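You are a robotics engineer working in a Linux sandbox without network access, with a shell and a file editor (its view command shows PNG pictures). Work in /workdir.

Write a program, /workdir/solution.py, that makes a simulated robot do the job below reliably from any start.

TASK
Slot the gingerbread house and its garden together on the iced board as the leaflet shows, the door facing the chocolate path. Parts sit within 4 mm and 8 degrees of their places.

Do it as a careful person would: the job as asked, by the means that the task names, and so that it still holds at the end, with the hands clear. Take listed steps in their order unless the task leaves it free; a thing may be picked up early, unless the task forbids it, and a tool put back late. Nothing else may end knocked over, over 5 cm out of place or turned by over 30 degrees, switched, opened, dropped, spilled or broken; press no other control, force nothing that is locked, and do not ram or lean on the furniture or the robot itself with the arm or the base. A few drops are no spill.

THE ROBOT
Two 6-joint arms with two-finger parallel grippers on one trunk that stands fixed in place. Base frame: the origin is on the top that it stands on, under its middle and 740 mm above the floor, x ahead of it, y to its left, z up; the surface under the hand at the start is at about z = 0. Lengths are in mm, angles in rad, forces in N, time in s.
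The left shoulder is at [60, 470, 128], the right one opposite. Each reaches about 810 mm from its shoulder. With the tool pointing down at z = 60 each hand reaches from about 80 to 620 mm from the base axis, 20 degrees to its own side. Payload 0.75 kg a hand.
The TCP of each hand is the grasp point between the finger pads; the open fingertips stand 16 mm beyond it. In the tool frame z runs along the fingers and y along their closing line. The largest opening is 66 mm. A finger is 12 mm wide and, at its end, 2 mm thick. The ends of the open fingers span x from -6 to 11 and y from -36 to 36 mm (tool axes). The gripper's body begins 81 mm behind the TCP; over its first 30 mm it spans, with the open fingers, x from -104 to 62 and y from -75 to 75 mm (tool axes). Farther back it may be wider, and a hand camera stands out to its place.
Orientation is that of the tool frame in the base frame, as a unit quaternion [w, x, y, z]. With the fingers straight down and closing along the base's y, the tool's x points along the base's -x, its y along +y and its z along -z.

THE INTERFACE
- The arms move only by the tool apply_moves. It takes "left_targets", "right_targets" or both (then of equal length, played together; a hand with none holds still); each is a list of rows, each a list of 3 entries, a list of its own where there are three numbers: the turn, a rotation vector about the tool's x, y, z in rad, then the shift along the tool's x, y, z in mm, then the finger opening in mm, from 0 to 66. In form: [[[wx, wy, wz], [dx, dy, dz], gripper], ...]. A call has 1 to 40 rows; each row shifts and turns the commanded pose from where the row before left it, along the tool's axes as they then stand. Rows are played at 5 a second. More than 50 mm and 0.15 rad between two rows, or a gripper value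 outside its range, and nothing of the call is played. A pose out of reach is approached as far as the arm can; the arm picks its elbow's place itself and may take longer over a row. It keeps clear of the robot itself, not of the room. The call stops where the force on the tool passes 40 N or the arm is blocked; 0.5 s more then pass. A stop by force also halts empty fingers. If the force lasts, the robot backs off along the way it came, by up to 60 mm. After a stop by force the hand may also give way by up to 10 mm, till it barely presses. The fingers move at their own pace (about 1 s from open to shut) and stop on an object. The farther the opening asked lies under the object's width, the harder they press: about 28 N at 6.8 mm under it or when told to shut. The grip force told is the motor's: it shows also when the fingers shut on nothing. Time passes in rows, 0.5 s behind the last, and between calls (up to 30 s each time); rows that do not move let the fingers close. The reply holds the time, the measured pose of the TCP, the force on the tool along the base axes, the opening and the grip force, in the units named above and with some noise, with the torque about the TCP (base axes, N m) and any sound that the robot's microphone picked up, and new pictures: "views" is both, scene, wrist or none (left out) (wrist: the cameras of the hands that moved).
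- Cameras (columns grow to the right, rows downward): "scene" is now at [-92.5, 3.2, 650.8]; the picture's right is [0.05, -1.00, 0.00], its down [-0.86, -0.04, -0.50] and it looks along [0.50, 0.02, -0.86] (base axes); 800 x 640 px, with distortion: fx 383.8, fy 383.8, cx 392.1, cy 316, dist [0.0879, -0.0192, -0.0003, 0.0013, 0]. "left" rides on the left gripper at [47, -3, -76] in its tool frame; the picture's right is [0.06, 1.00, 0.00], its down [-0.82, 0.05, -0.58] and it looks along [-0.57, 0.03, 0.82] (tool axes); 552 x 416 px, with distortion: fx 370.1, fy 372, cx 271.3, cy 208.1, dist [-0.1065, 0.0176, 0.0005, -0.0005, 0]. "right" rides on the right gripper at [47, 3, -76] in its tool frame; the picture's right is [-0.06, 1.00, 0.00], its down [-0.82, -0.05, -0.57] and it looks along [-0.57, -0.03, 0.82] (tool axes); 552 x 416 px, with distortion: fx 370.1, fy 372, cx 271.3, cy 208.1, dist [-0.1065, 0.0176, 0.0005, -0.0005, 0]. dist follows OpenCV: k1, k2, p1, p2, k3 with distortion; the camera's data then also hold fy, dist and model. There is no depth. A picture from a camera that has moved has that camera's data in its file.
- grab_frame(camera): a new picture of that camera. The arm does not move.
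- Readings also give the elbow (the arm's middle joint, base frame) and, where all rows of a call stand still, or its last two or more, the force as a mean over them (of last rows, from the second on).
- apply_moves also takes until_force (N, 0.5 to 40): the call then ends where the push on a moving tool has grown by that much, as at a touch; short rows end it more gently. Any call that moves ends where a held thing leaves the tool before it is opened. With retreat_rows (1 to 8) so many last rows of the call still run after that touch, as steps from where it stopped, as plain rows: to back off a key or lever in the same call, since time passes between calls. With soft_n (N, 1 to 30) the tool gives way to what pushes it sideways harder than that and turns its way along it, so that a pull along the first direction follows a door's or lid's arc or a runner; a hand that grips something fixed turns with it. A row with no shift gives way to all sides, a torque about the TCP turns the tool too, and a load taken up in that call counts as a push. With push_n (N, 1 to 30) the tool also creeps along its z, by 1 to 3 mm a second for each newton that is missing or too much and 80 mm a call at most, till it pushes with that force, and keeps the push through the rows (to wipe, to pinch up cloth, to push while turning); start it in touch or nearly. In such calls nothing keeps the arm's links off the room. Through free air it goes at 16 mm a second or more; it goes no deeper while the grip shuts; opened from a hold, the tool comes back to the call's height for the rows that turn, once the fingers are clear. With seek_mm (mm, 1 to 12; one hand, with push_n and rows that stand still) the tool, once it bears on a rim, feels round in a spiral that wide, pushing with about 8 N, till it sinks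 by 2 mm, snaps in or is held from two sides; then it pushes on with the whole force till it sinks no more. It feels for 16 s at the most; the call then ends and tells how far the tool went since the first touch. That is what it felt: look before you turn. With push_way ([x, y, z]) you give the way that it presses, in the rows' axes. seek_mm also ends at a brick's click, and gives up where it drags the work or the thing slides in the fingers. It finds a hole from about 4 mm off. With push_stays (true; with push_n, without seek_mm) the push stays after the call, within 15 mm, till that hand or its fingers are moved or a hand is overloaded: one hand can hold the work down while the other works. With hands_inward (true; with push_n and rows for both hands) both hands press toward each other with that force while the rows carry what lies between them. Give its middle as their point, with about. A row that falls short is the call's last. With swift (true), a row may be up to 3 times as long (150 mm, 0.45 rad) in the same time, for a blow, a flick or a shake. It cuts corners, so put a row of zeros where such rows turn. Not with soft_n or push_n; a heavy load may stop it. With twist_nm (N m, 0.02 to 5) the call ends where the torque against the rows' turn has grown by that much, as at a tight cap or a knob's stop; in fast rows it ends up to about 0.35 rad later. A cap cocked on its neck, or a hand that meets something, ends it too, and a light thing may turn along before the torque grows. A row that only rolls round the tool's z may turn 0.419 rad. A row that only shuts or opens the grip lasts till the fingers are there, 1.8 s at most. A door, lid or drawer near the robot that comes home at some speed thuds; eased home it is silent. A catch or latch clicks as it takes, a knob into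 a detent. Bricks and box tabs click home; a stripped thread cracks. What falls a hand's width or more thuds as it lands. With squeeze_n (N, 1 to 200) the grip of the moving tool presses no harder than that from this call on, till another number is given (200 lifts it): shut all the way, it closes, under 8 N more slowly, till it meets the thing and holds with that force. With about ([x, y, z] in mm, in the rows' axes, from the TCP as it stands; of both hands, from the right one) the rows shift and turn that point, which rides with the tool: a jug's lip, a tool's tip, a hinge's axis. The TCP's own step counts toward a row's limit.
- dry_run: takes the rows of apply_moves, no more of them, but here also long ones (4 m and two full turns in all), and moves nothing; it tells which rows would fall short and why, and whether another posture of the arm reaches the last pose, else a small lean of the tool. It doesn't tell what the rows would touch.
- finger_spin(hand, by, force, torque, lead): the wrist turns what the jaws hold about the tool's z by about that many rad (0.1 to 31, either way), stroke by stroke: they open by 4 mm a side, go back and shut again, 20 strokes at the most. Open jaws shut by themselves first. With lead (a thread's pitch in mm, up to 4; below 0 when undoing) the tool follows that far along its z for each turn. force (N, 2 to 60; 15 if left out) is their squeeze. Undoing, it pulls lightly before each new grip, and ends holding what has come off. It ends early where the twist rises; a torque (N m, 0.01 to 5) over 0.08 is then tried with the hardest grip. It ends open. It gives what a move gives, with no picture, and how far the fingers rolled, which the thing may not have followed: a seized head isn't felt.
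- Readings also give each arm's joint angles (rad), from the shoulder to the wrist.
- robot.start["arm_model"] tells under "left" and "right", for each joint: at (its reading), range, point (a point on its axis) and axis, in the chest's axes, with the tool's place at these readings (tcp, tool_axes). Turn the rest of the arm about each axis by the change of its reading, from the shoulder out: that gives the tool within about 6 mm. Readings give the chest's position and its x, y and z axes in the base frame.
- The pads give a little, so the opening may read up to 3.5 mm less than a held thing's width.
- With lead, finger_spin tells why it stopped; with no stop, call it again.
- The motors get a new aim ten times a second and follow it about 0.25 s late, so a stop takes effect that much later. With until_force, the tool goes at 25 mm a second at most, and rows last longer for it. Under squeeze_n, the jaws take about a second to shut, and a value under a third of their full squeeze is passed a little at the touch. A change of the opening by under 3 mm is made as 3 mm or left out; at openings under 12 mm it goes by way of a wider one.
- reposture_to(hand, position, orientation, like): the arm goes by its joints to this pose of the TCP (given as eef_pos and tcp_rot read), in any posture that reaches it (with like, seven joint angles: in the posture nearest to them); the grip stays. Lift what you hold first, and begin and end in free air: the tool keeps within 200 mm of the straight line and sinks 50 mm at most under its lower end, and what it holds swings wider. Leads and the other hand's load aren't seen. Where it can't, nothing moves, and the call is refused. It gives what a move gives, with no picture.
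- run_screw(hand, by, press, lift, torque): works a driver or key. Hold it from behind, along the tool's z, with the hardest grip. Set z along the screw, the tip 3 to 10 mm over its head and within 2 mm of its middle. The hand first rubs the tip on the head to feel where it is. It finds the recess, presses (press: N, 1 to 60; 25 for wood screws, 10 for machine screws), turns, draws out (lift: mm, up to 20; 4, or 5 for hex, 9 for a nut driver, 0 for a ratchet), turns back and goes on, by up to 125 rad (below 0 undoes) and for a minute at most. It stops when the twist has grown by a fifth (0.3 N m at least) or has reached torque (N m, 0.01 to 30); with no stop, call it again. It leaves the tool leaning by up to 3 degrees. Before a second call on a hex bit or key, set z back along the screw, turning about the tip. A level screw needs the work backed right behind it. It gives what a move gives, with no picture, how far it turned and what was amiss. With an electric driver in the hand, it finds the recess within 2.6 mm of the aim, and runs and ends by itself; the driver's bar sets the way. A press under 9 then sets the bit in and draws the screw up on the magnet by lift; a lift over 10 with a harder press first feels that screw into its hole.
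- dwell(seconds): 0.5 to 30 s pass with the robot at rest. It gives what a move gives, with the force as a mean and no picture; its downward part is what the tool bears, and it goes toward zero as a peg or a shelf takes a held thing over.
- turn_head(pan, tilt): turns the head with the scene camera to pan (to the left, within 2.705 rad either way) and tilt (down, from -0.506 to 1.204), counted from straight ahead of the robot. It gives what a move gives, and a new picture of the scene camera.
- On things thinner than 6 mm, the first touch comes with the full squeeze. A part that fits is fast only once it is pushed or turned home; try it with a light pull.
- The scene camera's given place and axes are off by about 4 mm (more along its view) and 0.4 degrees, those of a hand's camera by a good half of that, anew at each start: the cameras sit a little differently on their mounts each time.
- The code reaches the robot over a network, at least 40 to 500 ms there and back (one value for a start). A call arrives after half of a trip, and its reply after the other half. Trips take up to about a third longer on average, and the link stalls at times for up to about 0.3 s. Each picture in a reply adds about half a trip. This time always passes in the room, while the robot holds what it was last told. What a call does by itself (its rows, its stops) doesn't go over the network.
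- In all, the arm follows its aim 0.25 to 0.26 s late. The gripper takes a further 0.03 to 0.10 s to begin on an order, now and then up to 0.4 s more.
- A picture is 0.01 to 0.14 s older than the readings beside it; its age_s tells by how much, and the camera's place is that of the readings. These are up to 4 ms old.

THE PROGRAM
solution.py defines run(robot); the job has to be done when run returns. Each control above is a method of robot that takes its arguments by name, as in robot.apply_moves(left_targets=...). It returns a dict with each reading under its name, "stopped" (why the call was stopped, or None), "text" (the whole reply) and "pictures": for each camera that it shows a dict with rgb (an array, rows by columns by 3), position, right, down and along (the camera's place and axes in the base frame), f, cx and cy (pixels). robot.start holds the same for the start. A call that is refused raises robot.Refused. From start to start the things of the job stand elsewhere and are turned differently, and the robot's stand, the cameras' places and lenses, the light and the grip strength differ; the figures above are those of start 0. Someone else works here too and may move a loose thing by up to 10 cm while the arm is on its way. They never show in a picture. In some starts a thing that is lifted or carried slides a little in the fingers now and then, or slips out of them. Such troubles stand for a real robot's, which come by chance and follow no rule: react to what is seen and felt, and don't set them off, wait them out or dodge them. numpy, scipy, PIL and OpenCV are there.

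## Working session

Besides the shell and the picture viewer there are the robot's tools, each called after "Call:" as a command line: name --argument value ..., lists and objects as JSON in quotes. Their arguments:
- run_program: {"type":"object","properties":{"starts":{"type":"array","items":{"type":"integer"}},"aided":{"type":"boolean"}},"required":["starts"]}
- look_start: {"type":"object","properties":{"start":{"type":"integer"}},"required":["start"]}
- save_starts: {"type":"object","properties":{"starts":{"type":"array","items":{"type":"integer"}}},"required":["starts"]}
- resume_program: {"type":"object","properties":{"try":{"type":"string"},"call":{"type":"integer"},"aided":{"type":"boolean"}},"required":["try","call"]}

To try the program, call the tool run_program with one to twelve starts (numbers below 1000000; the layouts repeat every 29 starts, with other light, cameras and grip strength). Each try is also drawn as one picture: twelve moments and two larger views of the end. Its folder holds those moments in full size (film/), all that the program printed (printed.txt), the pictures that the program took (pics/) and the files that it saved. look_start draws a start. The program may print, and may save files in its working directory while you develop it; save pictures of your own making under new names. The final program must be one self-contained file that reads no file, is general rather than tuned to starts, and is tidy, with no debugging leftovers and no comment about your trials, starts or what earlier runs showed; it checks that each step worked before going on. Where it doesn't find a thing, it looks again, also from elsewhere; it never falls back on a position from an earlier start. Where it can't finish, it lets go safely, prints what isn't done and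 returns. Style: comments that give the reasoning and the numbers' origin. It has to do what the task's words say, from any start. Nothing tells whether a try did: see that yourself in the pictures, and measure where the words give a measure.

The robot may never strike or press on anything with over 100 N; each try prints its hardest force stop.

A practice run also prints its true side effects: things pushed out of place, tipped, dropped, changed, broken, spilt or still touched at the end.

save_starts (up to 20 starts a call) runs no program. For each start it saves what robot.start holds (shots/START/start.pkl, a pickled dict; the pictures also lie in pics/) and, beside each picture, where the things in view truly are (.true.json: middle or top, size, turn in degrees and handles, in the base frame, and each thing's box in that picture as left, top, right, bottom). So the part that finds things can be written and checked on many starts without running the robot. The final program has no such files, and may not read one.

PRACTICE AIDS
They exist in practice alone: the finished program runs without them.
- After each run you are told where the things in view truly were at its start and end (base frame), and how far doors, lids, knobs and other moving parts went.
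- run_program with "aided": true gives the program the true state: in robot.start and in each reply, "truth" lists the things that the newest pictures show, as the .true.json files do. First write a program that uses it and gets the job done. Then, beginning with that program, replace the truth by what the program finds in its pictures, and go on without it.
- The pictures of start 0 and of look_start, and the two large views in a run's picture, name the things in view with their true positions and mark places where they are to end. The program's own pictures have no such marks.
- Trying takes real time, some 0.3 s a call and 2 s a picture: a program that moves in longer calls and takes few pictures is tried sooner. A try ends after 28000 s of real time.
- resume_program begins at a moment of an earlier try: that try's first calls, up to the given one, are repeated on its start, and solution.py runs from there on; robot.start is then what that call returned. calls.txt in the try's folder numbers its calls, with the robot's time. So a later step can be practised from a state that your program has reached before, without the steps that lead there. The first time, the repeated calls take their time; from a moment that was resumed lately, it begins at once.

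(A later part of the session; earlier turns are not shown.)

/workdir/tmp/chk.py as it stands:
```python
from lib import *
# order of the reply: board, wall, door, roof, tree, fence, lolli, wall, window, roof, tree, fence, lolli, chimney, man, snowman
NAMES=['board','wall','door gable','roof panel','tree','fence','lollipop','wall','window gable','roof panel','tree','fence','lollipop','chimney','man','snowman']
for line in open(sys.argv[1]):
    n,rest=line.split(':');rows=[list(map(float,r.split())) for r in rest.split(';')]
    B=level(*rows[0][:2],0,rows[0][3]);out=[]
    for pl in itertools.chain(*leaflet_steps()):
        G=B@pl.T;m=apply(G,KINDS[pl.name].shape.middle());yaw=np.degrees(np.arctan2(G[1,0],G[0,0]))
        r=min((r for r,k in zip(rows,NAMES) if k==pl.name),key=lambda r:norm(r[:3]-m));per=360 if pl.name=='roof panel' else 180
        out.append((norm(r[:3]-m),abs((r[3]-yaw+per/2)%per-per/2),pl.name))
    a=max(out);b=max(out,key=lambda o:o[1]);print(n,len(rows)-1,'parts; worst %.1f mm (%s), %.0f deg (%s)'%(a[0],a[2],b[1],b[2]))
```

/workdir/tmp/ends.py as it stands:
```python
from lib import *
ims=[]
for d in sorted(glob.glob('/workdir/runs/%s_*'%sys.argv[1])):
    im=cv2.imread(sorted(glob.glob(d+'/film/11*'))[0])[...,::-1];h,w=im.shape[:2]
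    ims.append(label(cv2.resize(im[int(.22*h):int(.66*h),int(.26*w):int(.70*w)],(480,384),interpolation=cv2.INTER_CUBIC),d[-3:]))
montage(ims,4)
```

Call:
run_program --starts '[219,220,221,222,223,224,225,226]'

```text
start 219: the program ran to its end; ended at 3345 s after 1961 calls; force stops 0; side effects: none; picture: runs/105_start219/film.png
truly, at the start (base frame, mm): iced house board middle [275.0, 35.0, 13.0], turned -90.0 degrees; gingerbread side wall middle [261.0, 400.0, 54.0], turned -89.0 degrees; door gable middle [311.0, 402.0, 67.0], turned -89.0 degrees; gingerbread roof panel middle [215.0, -325.0, 32.0], turned 0.0 degrees; biscuit tree middle [364.0, 283.0, 56.0], turned -89.0 degrees; biscuit fence middle [365.0, -197.0, 33.0], turned -90.0 degrees; lollipop middle [223.0, -116.0, 31.0], turned -43.0 degrees; gingerbread side wall middle [211.0, 399.0, 54.0], turned -89.0 degrees; window gable middle [361.0, 403.0, 67.0], turned -89.0 degrees; gingerbread roof panel middle [335.0, -325.0, 32.0], turned 0.0 degrees; biscuit tree middle [314.0, 282.0, 56.0], turned -89.0 degrees; biscuit fence middle [315.0, -197.0, 33.0], turned -90.0 degrees; lollipop middle [444.0, -346.0, 5.0], turned -58.0 degrees; gingerbread chimney middle [195.0, -195.0, 41.0], turned -90.0 degrees; gingerbread man middle [264.0, 280.0, 54.0], turned -89.0 degrees; biscuit snowman middle [214.0, 279.0, 54.0], turned -89.0 degrees
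truly, at the end (base frame, mm): iced house board middle [275.0, 35.0, 13.0], turned -90.0 degrees; gingerbread side wall middle [310.0, 80.0, 60.0], turned -180.0 degrees; door gable middle [271.0, 35.0, 85.0], turned 91.0 degrees; gingerbread roof panel middle [311.0, -11.0, 127.0], turned -89.0 degrees; biscuit tree middle [335.0, -80.0, 62.0], turned -90.0 degrees; biscuit fence middle [175.0, 133.0, 39.0], turned -90.0 degrees; lollipop middle [199.0, 68.0, 51.0], turned -88.0 degrees; gingerbread side wall middle [311.0, -10.0, 60.0], turned -180.0 degrees; window gable middle [350.0, 36.0, 85.0], turned 91.0 degrees; gingerbread roof panel middle [310.0, 82.0, 127.0], turned 91.0 degrees; biscuit tree middle [335.0, 151.0, 62.0], turned 91.0 degrees; biscuit fence middle [175.0, -63.0, 39.0], turned -90.0 degrees; lollipop middle [200.0, -1.0, 51.0], turned -94.0 degrees; gingerbread chimney middle [311.0, 35.0, 165.0], turned 91.0 degrees; gingerbread man middle [230.0, 148.0, 60.0], turned -89.0 degrees; biscuit snowman middle [230.0, -77.0, 60.0], turned 91.0 degrees
The house and its garden are built.

start 220: the program ran to its end; ended at 3130 s after 1927 calls; force stops 0; side effects: none; picture: runs/105_start220/film.png
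truly, at the start (base frame, mm): iced house board middle [339.0, 47.0, 13.0], turned -92.0 degrees; gingerbread side wall middle [301.0, 392.0, 54.0], turned -89.0 degrees; door gable middle [351.0, 393.0, 67.0], turned -89.0 degrees; gingerbread roof panel middle [273.0, -389.0, 32.0], turned 11.0 degrees; biscuit tree middle [402.0, 273.0, 56.0], turned -89.0 degrees; biscuit fence middle [395.0, -234.0, 33.0], turned -79.0 degrees; lollipop middle [255.0, -120.0, 20.0], turned -178.0 degrees; gingerbread side wall middle [251.0, 392.0, 54.0], turned -89.0 degrees; window gable middle [401.0, 393.0, 67.0], turned -89.0 degrees; gingerbread roof panel middle [391.0, -365.0, 32.0], turned 11.0 degrees; biscuit tree middle [352.0, 273.0, 56.0], turned -89.0 degrees; biscuit fence middle [346.0, -244.0, 33.0], turned -79.0 degrees; lollipop middle [297.0, -279.0, 45.0], turned -79.0 degrees; gingerbread chimney middle [296.0, -223.0, 41.0], turned 32.0 degrees; gingerbread man middle [302.0, 272.0, 54.0], turned -89.0 degrees; biscuit snowman middle [252.0, 272.0, 54.0], turned -89.0 degrees
truly, at the end (base frame, mm): iced house board middle [339.0, 47.0, 13.0], turned -92.0 degrees; gingerbread side wall middle [373.0, 1.0, 60.0], turned 179.0 degrees; door gable middle [334.0, 47.0, 85.0], turned 89.0 degrees; gingerbread roof panel middle [374.0, 0.0, 127.0], turned -91.0 degrees; biscuit tree middle [402.0, 161.0, 62.0], turned -91.0 degrees; biscuit fence middle [236.0, -49.0, 39.0], turned 88.0 degrees; lollipop middle [263.0, 13.0, 51.0], turned 88.0 degrees; gingerbread side wall middle [375.0, 91.0, 60.0], turned 179.0 degrees; window gable middle [414.0, 45.0, 85.0], turned 89.0 degrees; gingerbread roof panel middle [375.0, 93.0, 127.0], turned 89.0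 degrees; biscuit tree middle [395.0, -71.0, 62.0], turned -91.0 degrees; biscuit fence middle [242.0, 148.0, 39.0], turned 88.0 degrees; lollipop middle [265.0, 85.0, 51.0], turned 89.0 degrees; gingerbread chimney middle [373.0, 46.0, 165.0], turned 89.0 degrees; gingerbread man middle [297.0, 160.0, 60.0], turned -92.0 degrees; biscuit snowman middle [291.0, -64.0, 60.0], turned 89.0 degrees
The house and its garden are built.

start 221: the program ran to its end; ended at 2352 s after 1566 calls; force stops 0; side effects: none; picture: runs/105_start221/film.png
truly, at the start (base frame, mm): iced house board middle [260.0, 46.0, 13.0], turned -15.0 degrees; gingerbread side wall middle [308.0, 399.0, 54.0], turned -93.0 degrees; door gable middle [358.0, 396.0, 67.0], turned -93.0 degrees; gingerbread roof panel middle [265.0, -325.0, 32.0], turned 0.0 degrees; biscuit tree middle [402.0, 274.0, 56.0], turned -93.0 degrees; biscuit fence middle [415.0, -197.0, 33.0], turned -90.0 degrees; lollipop middle [310.0, -169.0, 45.0], turned -90.0 degrees; gingerbread side wall middle [258.0, 401.0, 54.0], turned -93.0 degrees; window gable middle [408.0, 394.0, 67.0], turned -93.0 degrees; gingerbread roof panel middle [385.0, -325.0, 32.0], turned 0.0 degrees; biscuit tree middle [352.0, 276.0, 56.0], turned -93.0 degrees; biscuit fence middle [365.0, -197.0, 33.0], turned -90.0 degrees; lollipop middle [461.0, -246.0, 5.0], turned 164.0 degrees; gingerbread chimney middle [245.0, -195.0, 41.0], turned -90.0 degrees; gingerbread man middle [302.0, 279.0, 54.0], turned -93.0 degrees; biscuit snowman middle [252.0, 281.0, 54.0], turned -93.0 degrees
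truly, at the end (base frame, mm): iced house board middle [260.0, 46.0, 13.0], turned -15.0 degrees; gingerbread side wall middle [226.0, 92.0, 60.0], turned -105.0 degrees; door gable middle [259.0, 41.0, 85.0], turned 165.0 degrees; gingerbread roof panel middle [225.0, 93.0, 127.0], turned 165.0 degrees; biscuit tree middle [388.0, 73.0, 62.0], turned -15.0 degrees; biscuit fence middle [139.0, -25.0, 39.0], turned -15.0 degrees; lollipop middle [275.0, -36.0, 51.0], turned -18.0 degrees; gingerbread side wall middle [313.0, 68.0, 60.0], turned 75.0 degrees; window gable middle [280.0, 118.0, 85.0], turned 165.0 degrees; gingerbread roof panel middle [315.0, 69.0, 127.0], turned -15.0 degrees; biscuit tree middle [164.0, 134.0, 62.0], turned 165.0 degrees; biscuit fence middle [328.0, -76.0, 39.0], turned 165.0 degrees; lollipop middle [206.0, -17.0, 51.0], turned 164.0 degrees; gingerbread chimney middle [270.0, 81.0, 165.0], turned -15.0 degrees; gingerbread man middle [140.0, 31.0, 60.0], turned -15.0 degrees; biscuit snowman middle [356.0, -27.0, 60.0], turned -16.0 degrees
Trying again: the right arm stopped: stopped in row 1 (right hand): the held thing left the tool; the commanded pose is now the measured one.
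The house and its garden are built.

start 222: the program ran to its end; ended at 3162 s after 1963 calls; force stops 0; side effects: none; picture: runs/105_start222/film.png
truly, at the start (base frame, mm): iced house board middle [289.0, 28.0, 13.0], turned 176.0 degrees; gingerbread side wall middle [317.0, 376.0, 54.0], turned -93.0 degrees; door gable middle [367.0, 373.0, 67.0], turned -93.0 degrees; gingerbread roof panel middle [265.0, -325.0, 32.0], turned 0.0 degrees; biscuit tree middle [410.0, 250.0, 56.0], turned -93.0 degrees; biscuit fence middle [415.0, -197.0, 33.0], turned -90.0 degrees; lollipop middle [463.0, -260.0, 5.0], turned -18.0 degrees; gingerbread side wall middle [267.0, 379.0, 54.0], turned -93.0 degrees; window gable middle [417.0, 370.0, 67.0], turned -93.0 degrees; gingerbread roof panel middle [385.0, -325.0, 32.0], turned 0.0 degrees; biscuit tree middle [360.0, 253.0, 56.0], turned -93.0 degrees; biscuit fence middle [365.0, -197.0, 33.0], turned -90.0 degrees; lollipop middle [310.0, -222.0, 45.0], turned -90.0 degrees; gingerbread chimney middle [255.0, -214.0, 41.0], turned 51.0 degrees; gingerbread man middle [310.0, 256.0, 54.0], turned -93.0 degrees; biscuit snowman middle [260.0, 259.0, 54.0], turned -93.0 degrees
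truly, at the end (base frame, mm): iced house board middle [289.0, 28.0, 13.0], turned 176.0 degrees; gingerbread side wall middle [241.0, -4.0, 60.0], turned -94.0 degrees; door gable middle [288.0, 33.0, 85.0], turned 176.0 degrees; gingerbread roof panel middle [239.0, -3.0, 127.0], turned 176.0 degrees; biscuit tree middle [400.0, -41.0, 62.0], turned -4.0 degrees; biscuit fence middle [198.0, 136.0, 39.0], turned 176.0 degrees; lollipop middle [258.0, 105.0, 51.0], turned 176.0 degrees; gingerbread side wall middle [331.0, -10.0, 60.0], turned 86.0 degrees; window gable middle [282.0, -47.0, 85.0], turned 176.0 degrees; gingerbread roof panel middle [332.0, -9.0, 127.0], turned -4.0 degrees; biscuit tree middle [168.0, -23.0, 62.0], turned -4.0 degrees; biscuit fence middle [394.0, 120.0, 39.0], turned 176.0 degrees; lollipop middle [331.0, 101.0, 51.0], turned 180.0 degrees; gingerbread chimney middle [285.0, -7.0, 165.0], turned 176.0 degrees; gingerbread man middle [404.0, 64.0, 60.0], turned 176.0 degrees; biscuit snowman middle [180.0, 82.0, 60.0], turned -4.0 degrees
Trying again: the right arm stopped: stopped in row 6 (right hand): the held thing left the tool; the commanded pose is now the measured one.
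Trying again: the left arm finds no clear way.
The house and its garden are built.

start 223: the program ran to its end; ended at 2895 s after 1977 calls; force stops 0; side effects: none; picture: runs/105_start223/film.png
truly, at the start (base frame, mm): iced house board middle [275.0, 35.0, 13.0], turned -90.0 degrees; gingerbread side wall middle [248.0, 399.0, 54.0], turned -86.0 degrees; door gable middle [298.0, 403.0, 67.0], turned -86.0 degrees; gingerbread roof panel middle [215.0, -325.0, 32.0], turned 0.0 degrees; biscuit tree middle [357.0, 287.0, 56.0], turned -86.0 degrees; biscuit fence middle [365.0, -197.0, 33.0], turned -90.0 degrees; lollipop middle [348.0, -112.0, 31.0], turned 152.0 degrees; gingerbread side wall middle [198.0, 396.0, 54.0], turned -86.0 degrees; gingerbread roof panel middle [335.0, -325.0, 32.0], turned 0.0 degrees; biscuit tree middle [307.0, 283.0, 56.0], turned -86.0 degrees; biscuit fence middle [315.0, -197.0, 33.0], turned -90.0 degrees; lollipop middle [407.0, -154.0, 5.0], turned 38.0 degrees; gingerbread chimney middle [252.0, -199.0, 41.0], turned -119.0 degrees; gingerbread man middle [257.0, 280.0, 54.0], turned -86.0 degrees; biscuit snowman middle [207.0, 276.0, 54.0], turned -86.0 degrees; gingerbread leaflet middle [557.0, -286.0, 133.0], turned -91.0 degrees
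truly, at the end (base frame, mm): iced house board middle [275.0, 35.0, 13.0], turned -90.0 degrees; gingerbread side wall middle [310.0, 80.0, 60.0], turned -180.0 degrees; door gable middle [270.0, 35.0, 85.0], turned 90.0 degrees; gingerbread roof panel middle [310.0, 82.0, 127.0], turned 90.0 degrees; biscuit tree middle [335.0, -81.0, 62.0], turned -90.0 degrees; biscuit fence middle [175.0, 133.0, 39.0], turned -90.0 degrees; lollipop middle [200.0, 71.0, 51.0], turned 88.0 degrees; gingerbread side wall middle [310.0, -10.0, 60.0], turned -180.0 degrees; window gable middle [350.0, 35.0, 85.0], turned 90.0 degrees; gingerbread roof panel middle [311.0, -11.0, 127.0], turned -90.0 degrees; biscuit tree middle [335.0, 151.0, 62.0], turned 90.0 degrees; biscuit fence middle [175.0, -63.0, 39.0], turned -90.0 degrees; lollipop middle [200.0, -1.0, 51.0], turned 90.0 degrees; gingerbread chimney middle [311.0, 35.0, 165.0], turned -90.0 degrees; gingerbread man middle [230.0, 147.0, 60.0], turned -90.0 degrees; biscuit snowman middle [230.0, -77.0, 60.0], turned 91.0 degrees
The house and its garden are built.

start 224: the program ran to its end; ended at 2634 s after 1800 calls; force stops 0; side effects: none; picture: runs/105_start224/film.png
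truly, at the start (base frame, mm): iced house board middle [314.0, 43.0, 13.0], turned -89.0 degrees; gingerbread side wall middle [320.0, 396.0, 54.0], turned -84.0 degrees; door gable middle [370.0, 402.0, 67.0], turned -84.0 degrees; gingerbread roof panel middle [265.0, -325.0, 32.0], turned 0.0 degrees; biscuit tree middle [433.0, 288.0, 56.0], turned -84.0 degrees; biscuit fence middle [415.0, -197.0, 33.0], turned -90.0 degrees; lollipop middle [310.0, -169.0, 45.0], turned -90.0 degrees; gingerbread side wall middle [270.0, 391.0, 54.0], turned -84.0 degrees; window gable middle [419.0, 407.0, 67.0], turned -84.0 degrees; gingerbread roof panel middle [385.0, -325.0, 32.0], turned 0.0 degrees; biscuit tree middle [383.0, 283.0, 56.0], turned -84.0 degrees; biscuit fence middle [365.0, -197.0, 33.0], turned -90.0 degrees; lollipop middle [310.0, -222.0, 45.0], turned -90.0 degrees; gingerbread chimney middle [245.0, -195.0, 41.0], turned -90.0 degrees; gingerbread man middle [333.0, 277.0, 54.0], turned -84.0 degrees; biscuit snowman middle [284.0, 271.0, 54.0], turned -84.0 degrees
truly, at the end (base frame, mm): iced house board middle [314.0, 43.0, 13.0], turned -89.0 degrees; gingerbread side wall middle [350.0, -2.0, 60.0], turned -179.0 degrees; door gable middle [310.0, 43.0, 85.0], turned 91.0 degrees; gingerbread roof panel middle [351.0, -3.0, 127.0], turned -89.0 degrees; biscuit tree middle [372.0, 160.0, 62.0], turned -89.0 degrees; biscuit fence middle [216.0, -57.0, 39.0], turned -89.0 degrees; lollipop middle [239.0, 78.0, 51.0], turned -89.0 degrees; gingerbread side wall middle [349.0, 88.0, 60.0], turned -179.0 degrees; window gable middle [389.0, 44.0, 85.0], turned -89.0 degrees; gingerbread roof panel middle [348.0, 90.0, 127.0], turned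 91.0 degrees; biscuit tree middle [376.0, -73.0, 62.0], turned -88.0 degrees; biscuit fence middle [213.0, 140.0, 39.0], turned -89.0 degrees; lollipop middle [239.0, 5.0, 51.0], turned -91.0 degrees; gingerbread chimney middle [350.0, 44.0, 165.0], turned -89.0 degrees; gingerbread man middle [267.0, 154.0, 60.0], turned -89.0 degrees; biscuit snowman middle [271.0, -70.0, 60.0], turned -89.0 degrees
The house and its garden are built.

start 225: the program ran to its end; ended at 3397 s after 2019 calls; force stops 0; side effects: none; picture: runs/105_start225/film.png
truly, at the start (base frame, mm): iced house board middle [310.0, 42.0, 13.0], turned -90.0 degrees; gingerbread side wall middle [255.0, 386.0, 54.0], turned -88.0 degrees; door gable middle [305.0, 387.0, 67.0], turned -88.0 degrees; gingerbread roof panel middle [215.0, -325.0, 32.0], turned 0.0 degrees; biscuit tree middle [358.0, 269.0, 56.0], turned -88.0 degrees; biscuit fence middle [365.0, -197.0, 33.0], turned -90.0 degrees; lollipop middle [424.0, -178.0, 10.0], turned -134.0 degrees; gingerbread side wall middle [205.0, 384.0, 54.0], turned -88.0 degrees; window gable middle [355.0, 388.0, 67.0], turned -88.0 degrees; gingerbread roof panel middle [354.0, -337.0, 32.0], turned 98.0 degrees; biscuit tree middle [308.0, 267.0, 56.0], turned -88.0 degrees; biscuit fence middle [315.0, -197.0, 33.0], turned -90.0 degrees; lollipop middle [433.0, -230.0, 9.0], turned 133.0 degrees; gingerbread chimney middle [216.0, -185.0, 41.0], turned -90.0 degrees; gingerbread man middle [258.0, 266.0, 54.0], turned -88.0 degrees; biscuit snowman middle [208.0, 264.0, 54.0], turned -88.0 degrees
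truly, at the end (base frame, mm): iced house board middle [310.0, 42.0, 13.0], turned -90.0 degrees; gingerbread side wall middle [345.0, 87.0, 60.0], turned -180.0 degrees; door gable middle [305.0, 42.0, 85.0], turned 90.0 degrees; gingerbread roof panel middle [346.0, -4.0, 127.0], turned -90.0 degrees; biscuit tree middle [371.0, -74.0, 62.0], turned -89.0 degrees; biscuit fence middle [210.0, -57.0, 39.0], turned -90.0 degrees; lollipop middle [235.0, 78.0, 51.0], turned 91.0 degrees; gingerbread side wall middle [345.0, -3.0, 60.0], turned -180.0 degrees; window gable middle [385.0, 43.0, 85.0], turned 90.0 degrees; gingerbread roof panel middle [345.0, 89.0, 127.0], turned 90.0 degrees; biscuit tree middle [369.0, 158.0, 62.0], turned 91.0 degrees; biscuit fence middle [209.0, 139.0, 39.0], turned -90.0 degrees; lollipop middle [234.0, 5.0, 51.0], turned -87.0 degrees; gingerbread chimney middle [345.0, 42.0, 165.0], turned 90.0 degrees; gingerbread man middle [263.0, 154.0, 60.0], turned -90.0 degrees; biscuit snowman middle [265.0, -70.0, 60.0], turned 92.0 degrees
Trying again: the fingers missed the lollipop.
The house and its garden are built.

start 226: the program ran to its end; ended at 2198 s after 1445 calls; force stops 0; side effects: none; picture: runs/105_start226/film.png
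truly, at the start (base frame, mm): iced house board middle [328.0, 25.0, 13.0], turned -90.0 degrees; gingerbread side wall middle [323.0, 397.0, 54.0], turned -99.0 degrees; door gable middle [373.0, 390.0, 67.0], turned -99.0 degrees; gingerbread roof panel middle [267.0, -324.0, 32.0], turned 2.0 degrees; biscuit tree middle [404.0, 263.0, 56.0], turned -99.0 degrees; biscuit fence middle [413.0, -192.0, 33.0], turned -88.0 degrees; lollipop middle [307.0, -167.0, 45.0], turned -88.0 degrees; gingerbread side wall middle [274.0, 405.0, 54.0], turned -99.0 degrees; window gable middle [422.0, 382.0, 67.0], turned -99.0 degrees; gingerbread roof panel middle [387.0, -321.0, 32.0], turned 2.0 degrees; biscuit tree middle [354.0, 271.0, 56.0], turned -99.0 degrees; biscuit fence middle [363.0, -193.0, 33.0], turned -88.0 degrees; lollipop middle [308.0, -220.0, 45.0], turned -88.0 degrees; gingerbread chimney middle [236.0, -169.0, 41.0], turned 136.0 degrees; gingerbread man middle [305.0, 279.0, 54.0], turned -99.0 degrees; biscuit snowman middle [255.0, 286.0, 54.0], turned -99.0 degrees
truly, at the end (base frame, mm): iced house board middle [328.0, 25.0, 13.0], turned -90.0 degrees; gingerbread side wall middle [363.0, -20.0, 60.0], turned 180.0 degrees; door gable middle [324.0, 25.0, 85.0], turned 90.0 degrees; gingerbread roof panel middle [364.0, 72.0, 127.0], turned 90.0 degrees; biscuit tree middle [389.0, 141.0, 62.0], turned -90.0 degrees; biscuit fence middle [228.0, 124.0, 39.0], turned -90.0 degrees; lollipop middle [253.0, -10.0, 51.0], turned 89.0 degrees; gingerbread side wall middle [363.0, 70.0, 60.0], turned 180.0 degrees; window gable middle [404.0, 25.0, 85.0], turned -90.0 degrees; gingerbread roof panel middle [363.0, -21.0, 127.0], turned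 -90.0 degrees; biscuit tree middle [388.0, -90.0, 62.0], turned -90.0 degrees; biscuit fence middle [228.0, -72.0, 39.0], turned -90.0 degrees; lollipop middle [253.0, 61.0, 51.0], turned 90.0 degrees; gingerbread chimney middle [363.0, 25.0, 165.0], turned -90.0 degrees; gingerbread man middle [283.0, 137.0, 60.0], turned -90.0 degrees; biscuit snowman middle [283.0, -87.0, 60.0], turned 91.0 degrees
The house and its garden are built.
```

```bash
cd /workdir && cat > tmp/end105.txt <<'EOF'
219: 275 35 13 -90;310 80 60 -180;271 35 85 91;311 -11 127 -89;335 -80 62 -90;175 133 39 -90;199 68 51 -88;311 -10 60 -180;350 36 85 91;310 82 127 91;335 151 62 91;175 -63 39 -90;200 -1 51 -94;311 35 165 91;230 148 60 -89;230 -77 60 91
220: 339 47 13 -92;373 1 60 179;334 47 85 89;374 0 127 -91;402 161 62 -91;236 -49 39 88;263 13 51 88;375 91 60 179;414 45 85 89;375 93 127 89;395 -71 62 -91;242 148 39 88;265 85 51 89;373 46 165 89;297 160 60 -92;291 -64 60 89
221: 260 46 13 -15;226 92 60 -105;259 41 85 165;225 93 127 165;388 73 62 -15;139 -25 39 -15;275 -36 51 -18;313 68 60 75;280 118 85 165;315 69 127 -15;164 134 62 165;328 -76 39 165;206 -17 51 164;270 81 165 -15;140 31 60 -15;356 -27 60 -16
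222: 289 28 13 176;241 -4 60 -94;288 33 85 176;239 -3 127 176;400 -41 62 -4;198 136 39 176;258 105 51 176;331 -10 60 86;282 -47 85 176;332 -9 127 -4;168 -23 62 -4;394 120 39 176;331 101 51 180;285 -7 165 176;404 64 60 176;180 82 60 -4
223: 275 35 13 -90;310 80 60 -180;270 35 85 90;310 82 127 90;335 -81 62 -90;175 133 39 -90;200 71 51 88;310 -10 60 -180;350 35 85 90;311 -11 127 -90;335 151 62 90;175 -63 39 -90;200 -1 51 90;311 35 165 -90;230 147 60 -90;230 -77 60 91
224: 314 43 13 -89;350 -2 60 -179;310 43 85 91;351 -3 127 -89;372 160 62 -89;216 -57 39 -89;239 78 51 -89;349 88 60 -179;389 44 85 -89;348 90 127 91;376 -73 62 -88;213 140 39 -89;239 5 51 -91;350 44 165 -89;267 154 60 -89;271 -70 60 -89
225: 310 42 13 -90;345 87 60 -180;305 42 85 90;346 -4 127 -90;371 -74 62 -89;210 -57 39 -90;235 78 51 91;345 -3 60 -180;385 43 85 90;345 89 127 90;369 158 62 91;209 139 39 -90;234 5 51 -87;345 42 165 90;263 154 60 -90;265 -70 60 92
226: 328 25 13 -90;363 -20 60 180;324 25 85 90;364 72 127 90;389 141 62 -90;228 124 39 -90;253 -10 51 89;363 70 60 180;404 25 85 -90;363 -21 127 -90;388 -90 62 -90;228 -72 39 -90;253 61 51 90;363 25 165 -90;283 137 60 -90;283 -87 60 91
EOF
./py tmp/chk.py tmp/end105.txt; ./py tmp/ends.py 105; for s in 221 222; do grep -n -i -m2 "left the tool" runs/105_start$s/calls.txt | cut -c1-200; ls runs/105_start$s/film | tr '\n' ' '; echo; done; head -3 runs/105_start221/calls.txt | cut -c1-200; cmp solution.py tmp/sol_104.py && cmp solution.py runs/105_start226/solution.py && echo "solution.py is the version tried"
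```

```text
219 15 parts; worst 3.2 mm (lollipop), 4 deg (lollipop)
220 15 parts; worst 1.7 mm (roof panel), 1 deg (wall)
221 15 parts; worst 1.7 mm (roof panel), 3 deg (lollipop)
222 15 parts; worst 1.8 mm (window gable), 4 deg (lollipop)
223 15 parts; worst 1.2 mm (chimney), 2 deg (lollipop)
224 15 parts; worst 1.3 mm (roof panel), 2 deg (lollipop)
225 15 parts; worst 2.1 mm (man), 3 deg (lollipop)
226 15 parts; worst 1.3 mm (roof panel), 1 deg (snowman)
00_0s.png 01_85s.png 02_206s.png 03_469s.png 04_718s.png 05_902s.png 06_1084s.png 07_1376s.png 08_1702s.png 09_1958s.png 10_2237s.png 11_2352s.png 
00_0s.png 01_113s.png 02_336s.png 03_590s.png 04_887s.png 05_1212s.png 06_1688s.png 07_1995s.png 08_2265s.png 09_2524s.png 10_2900s.png 11_3162s.png 
1 0.8 s reposture_to
2 1.7 s reposture_to
3 7.9 s apply_moves
solution.py is the version tried
```

View /workdir/tmp/m.png

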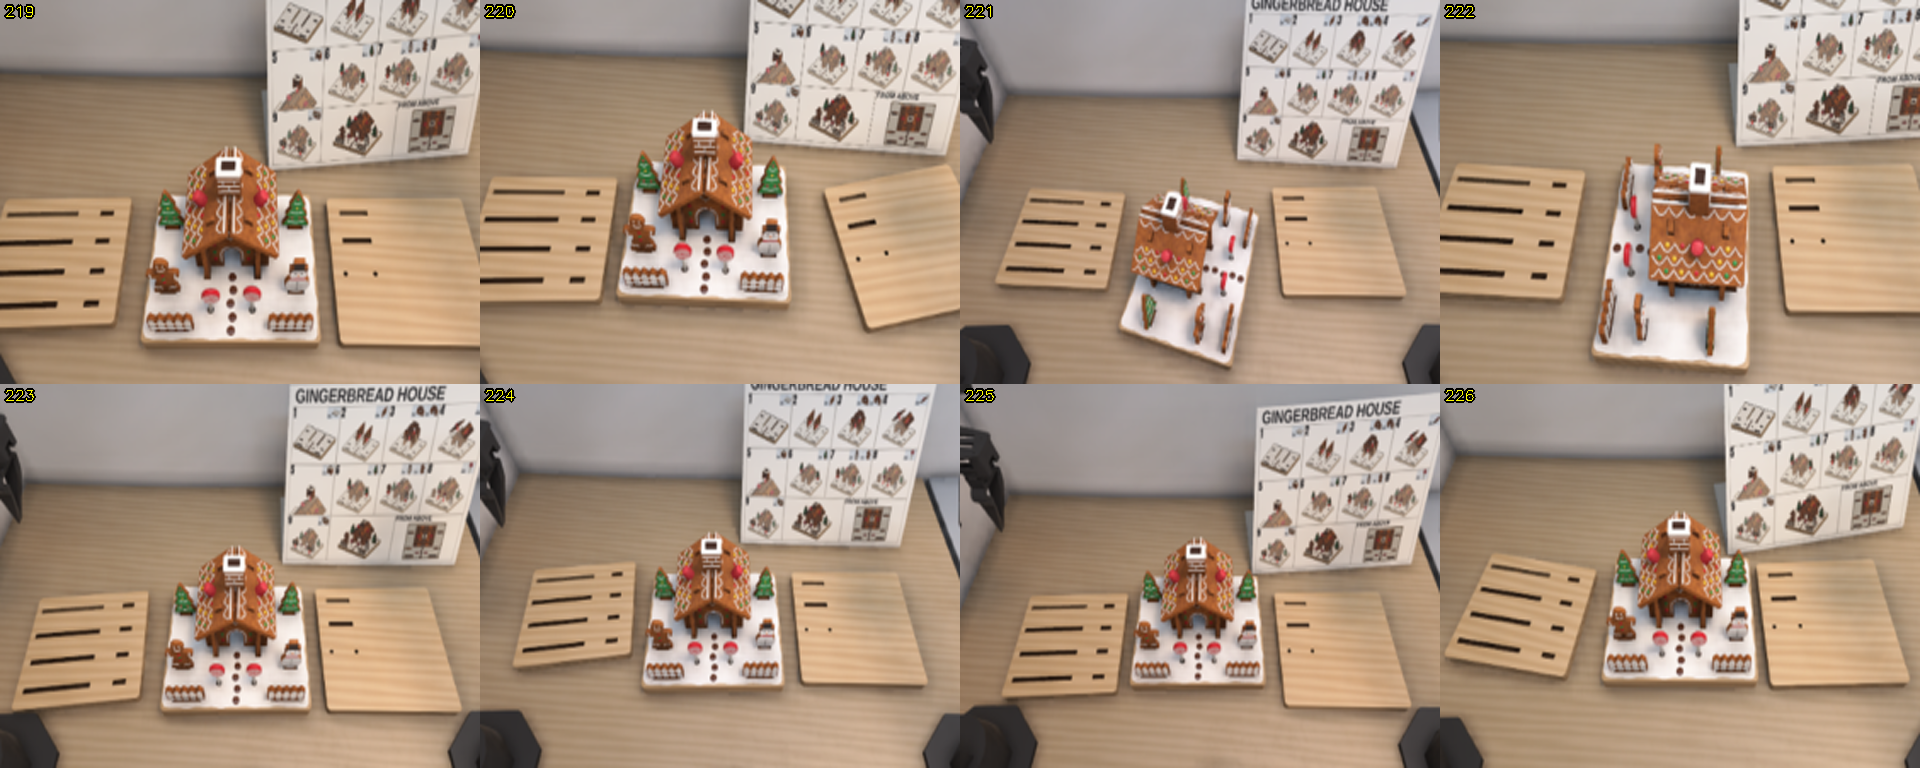

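View /workdir/runs/105_start222/film.png

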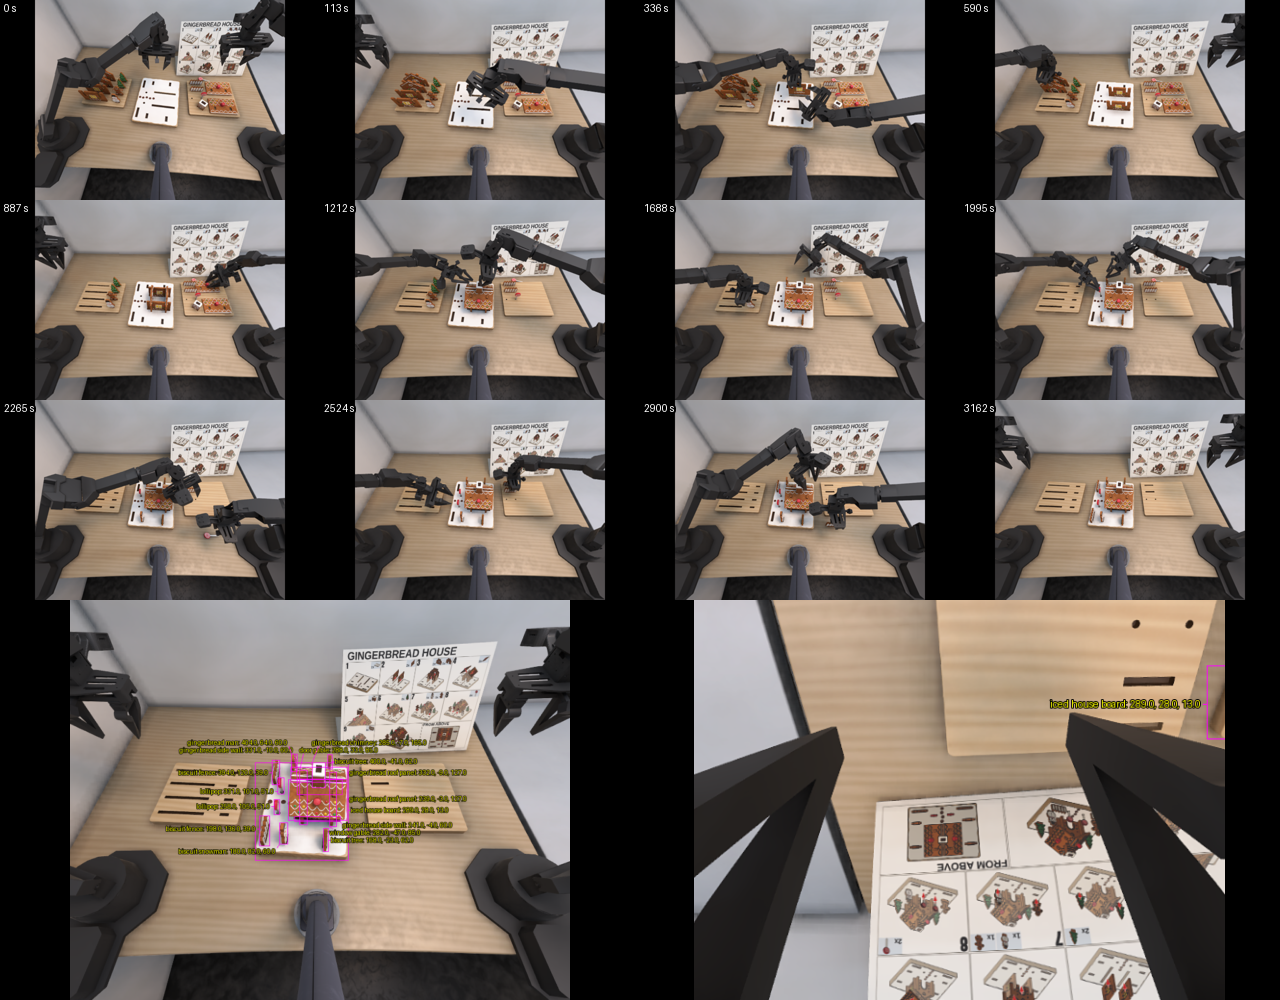

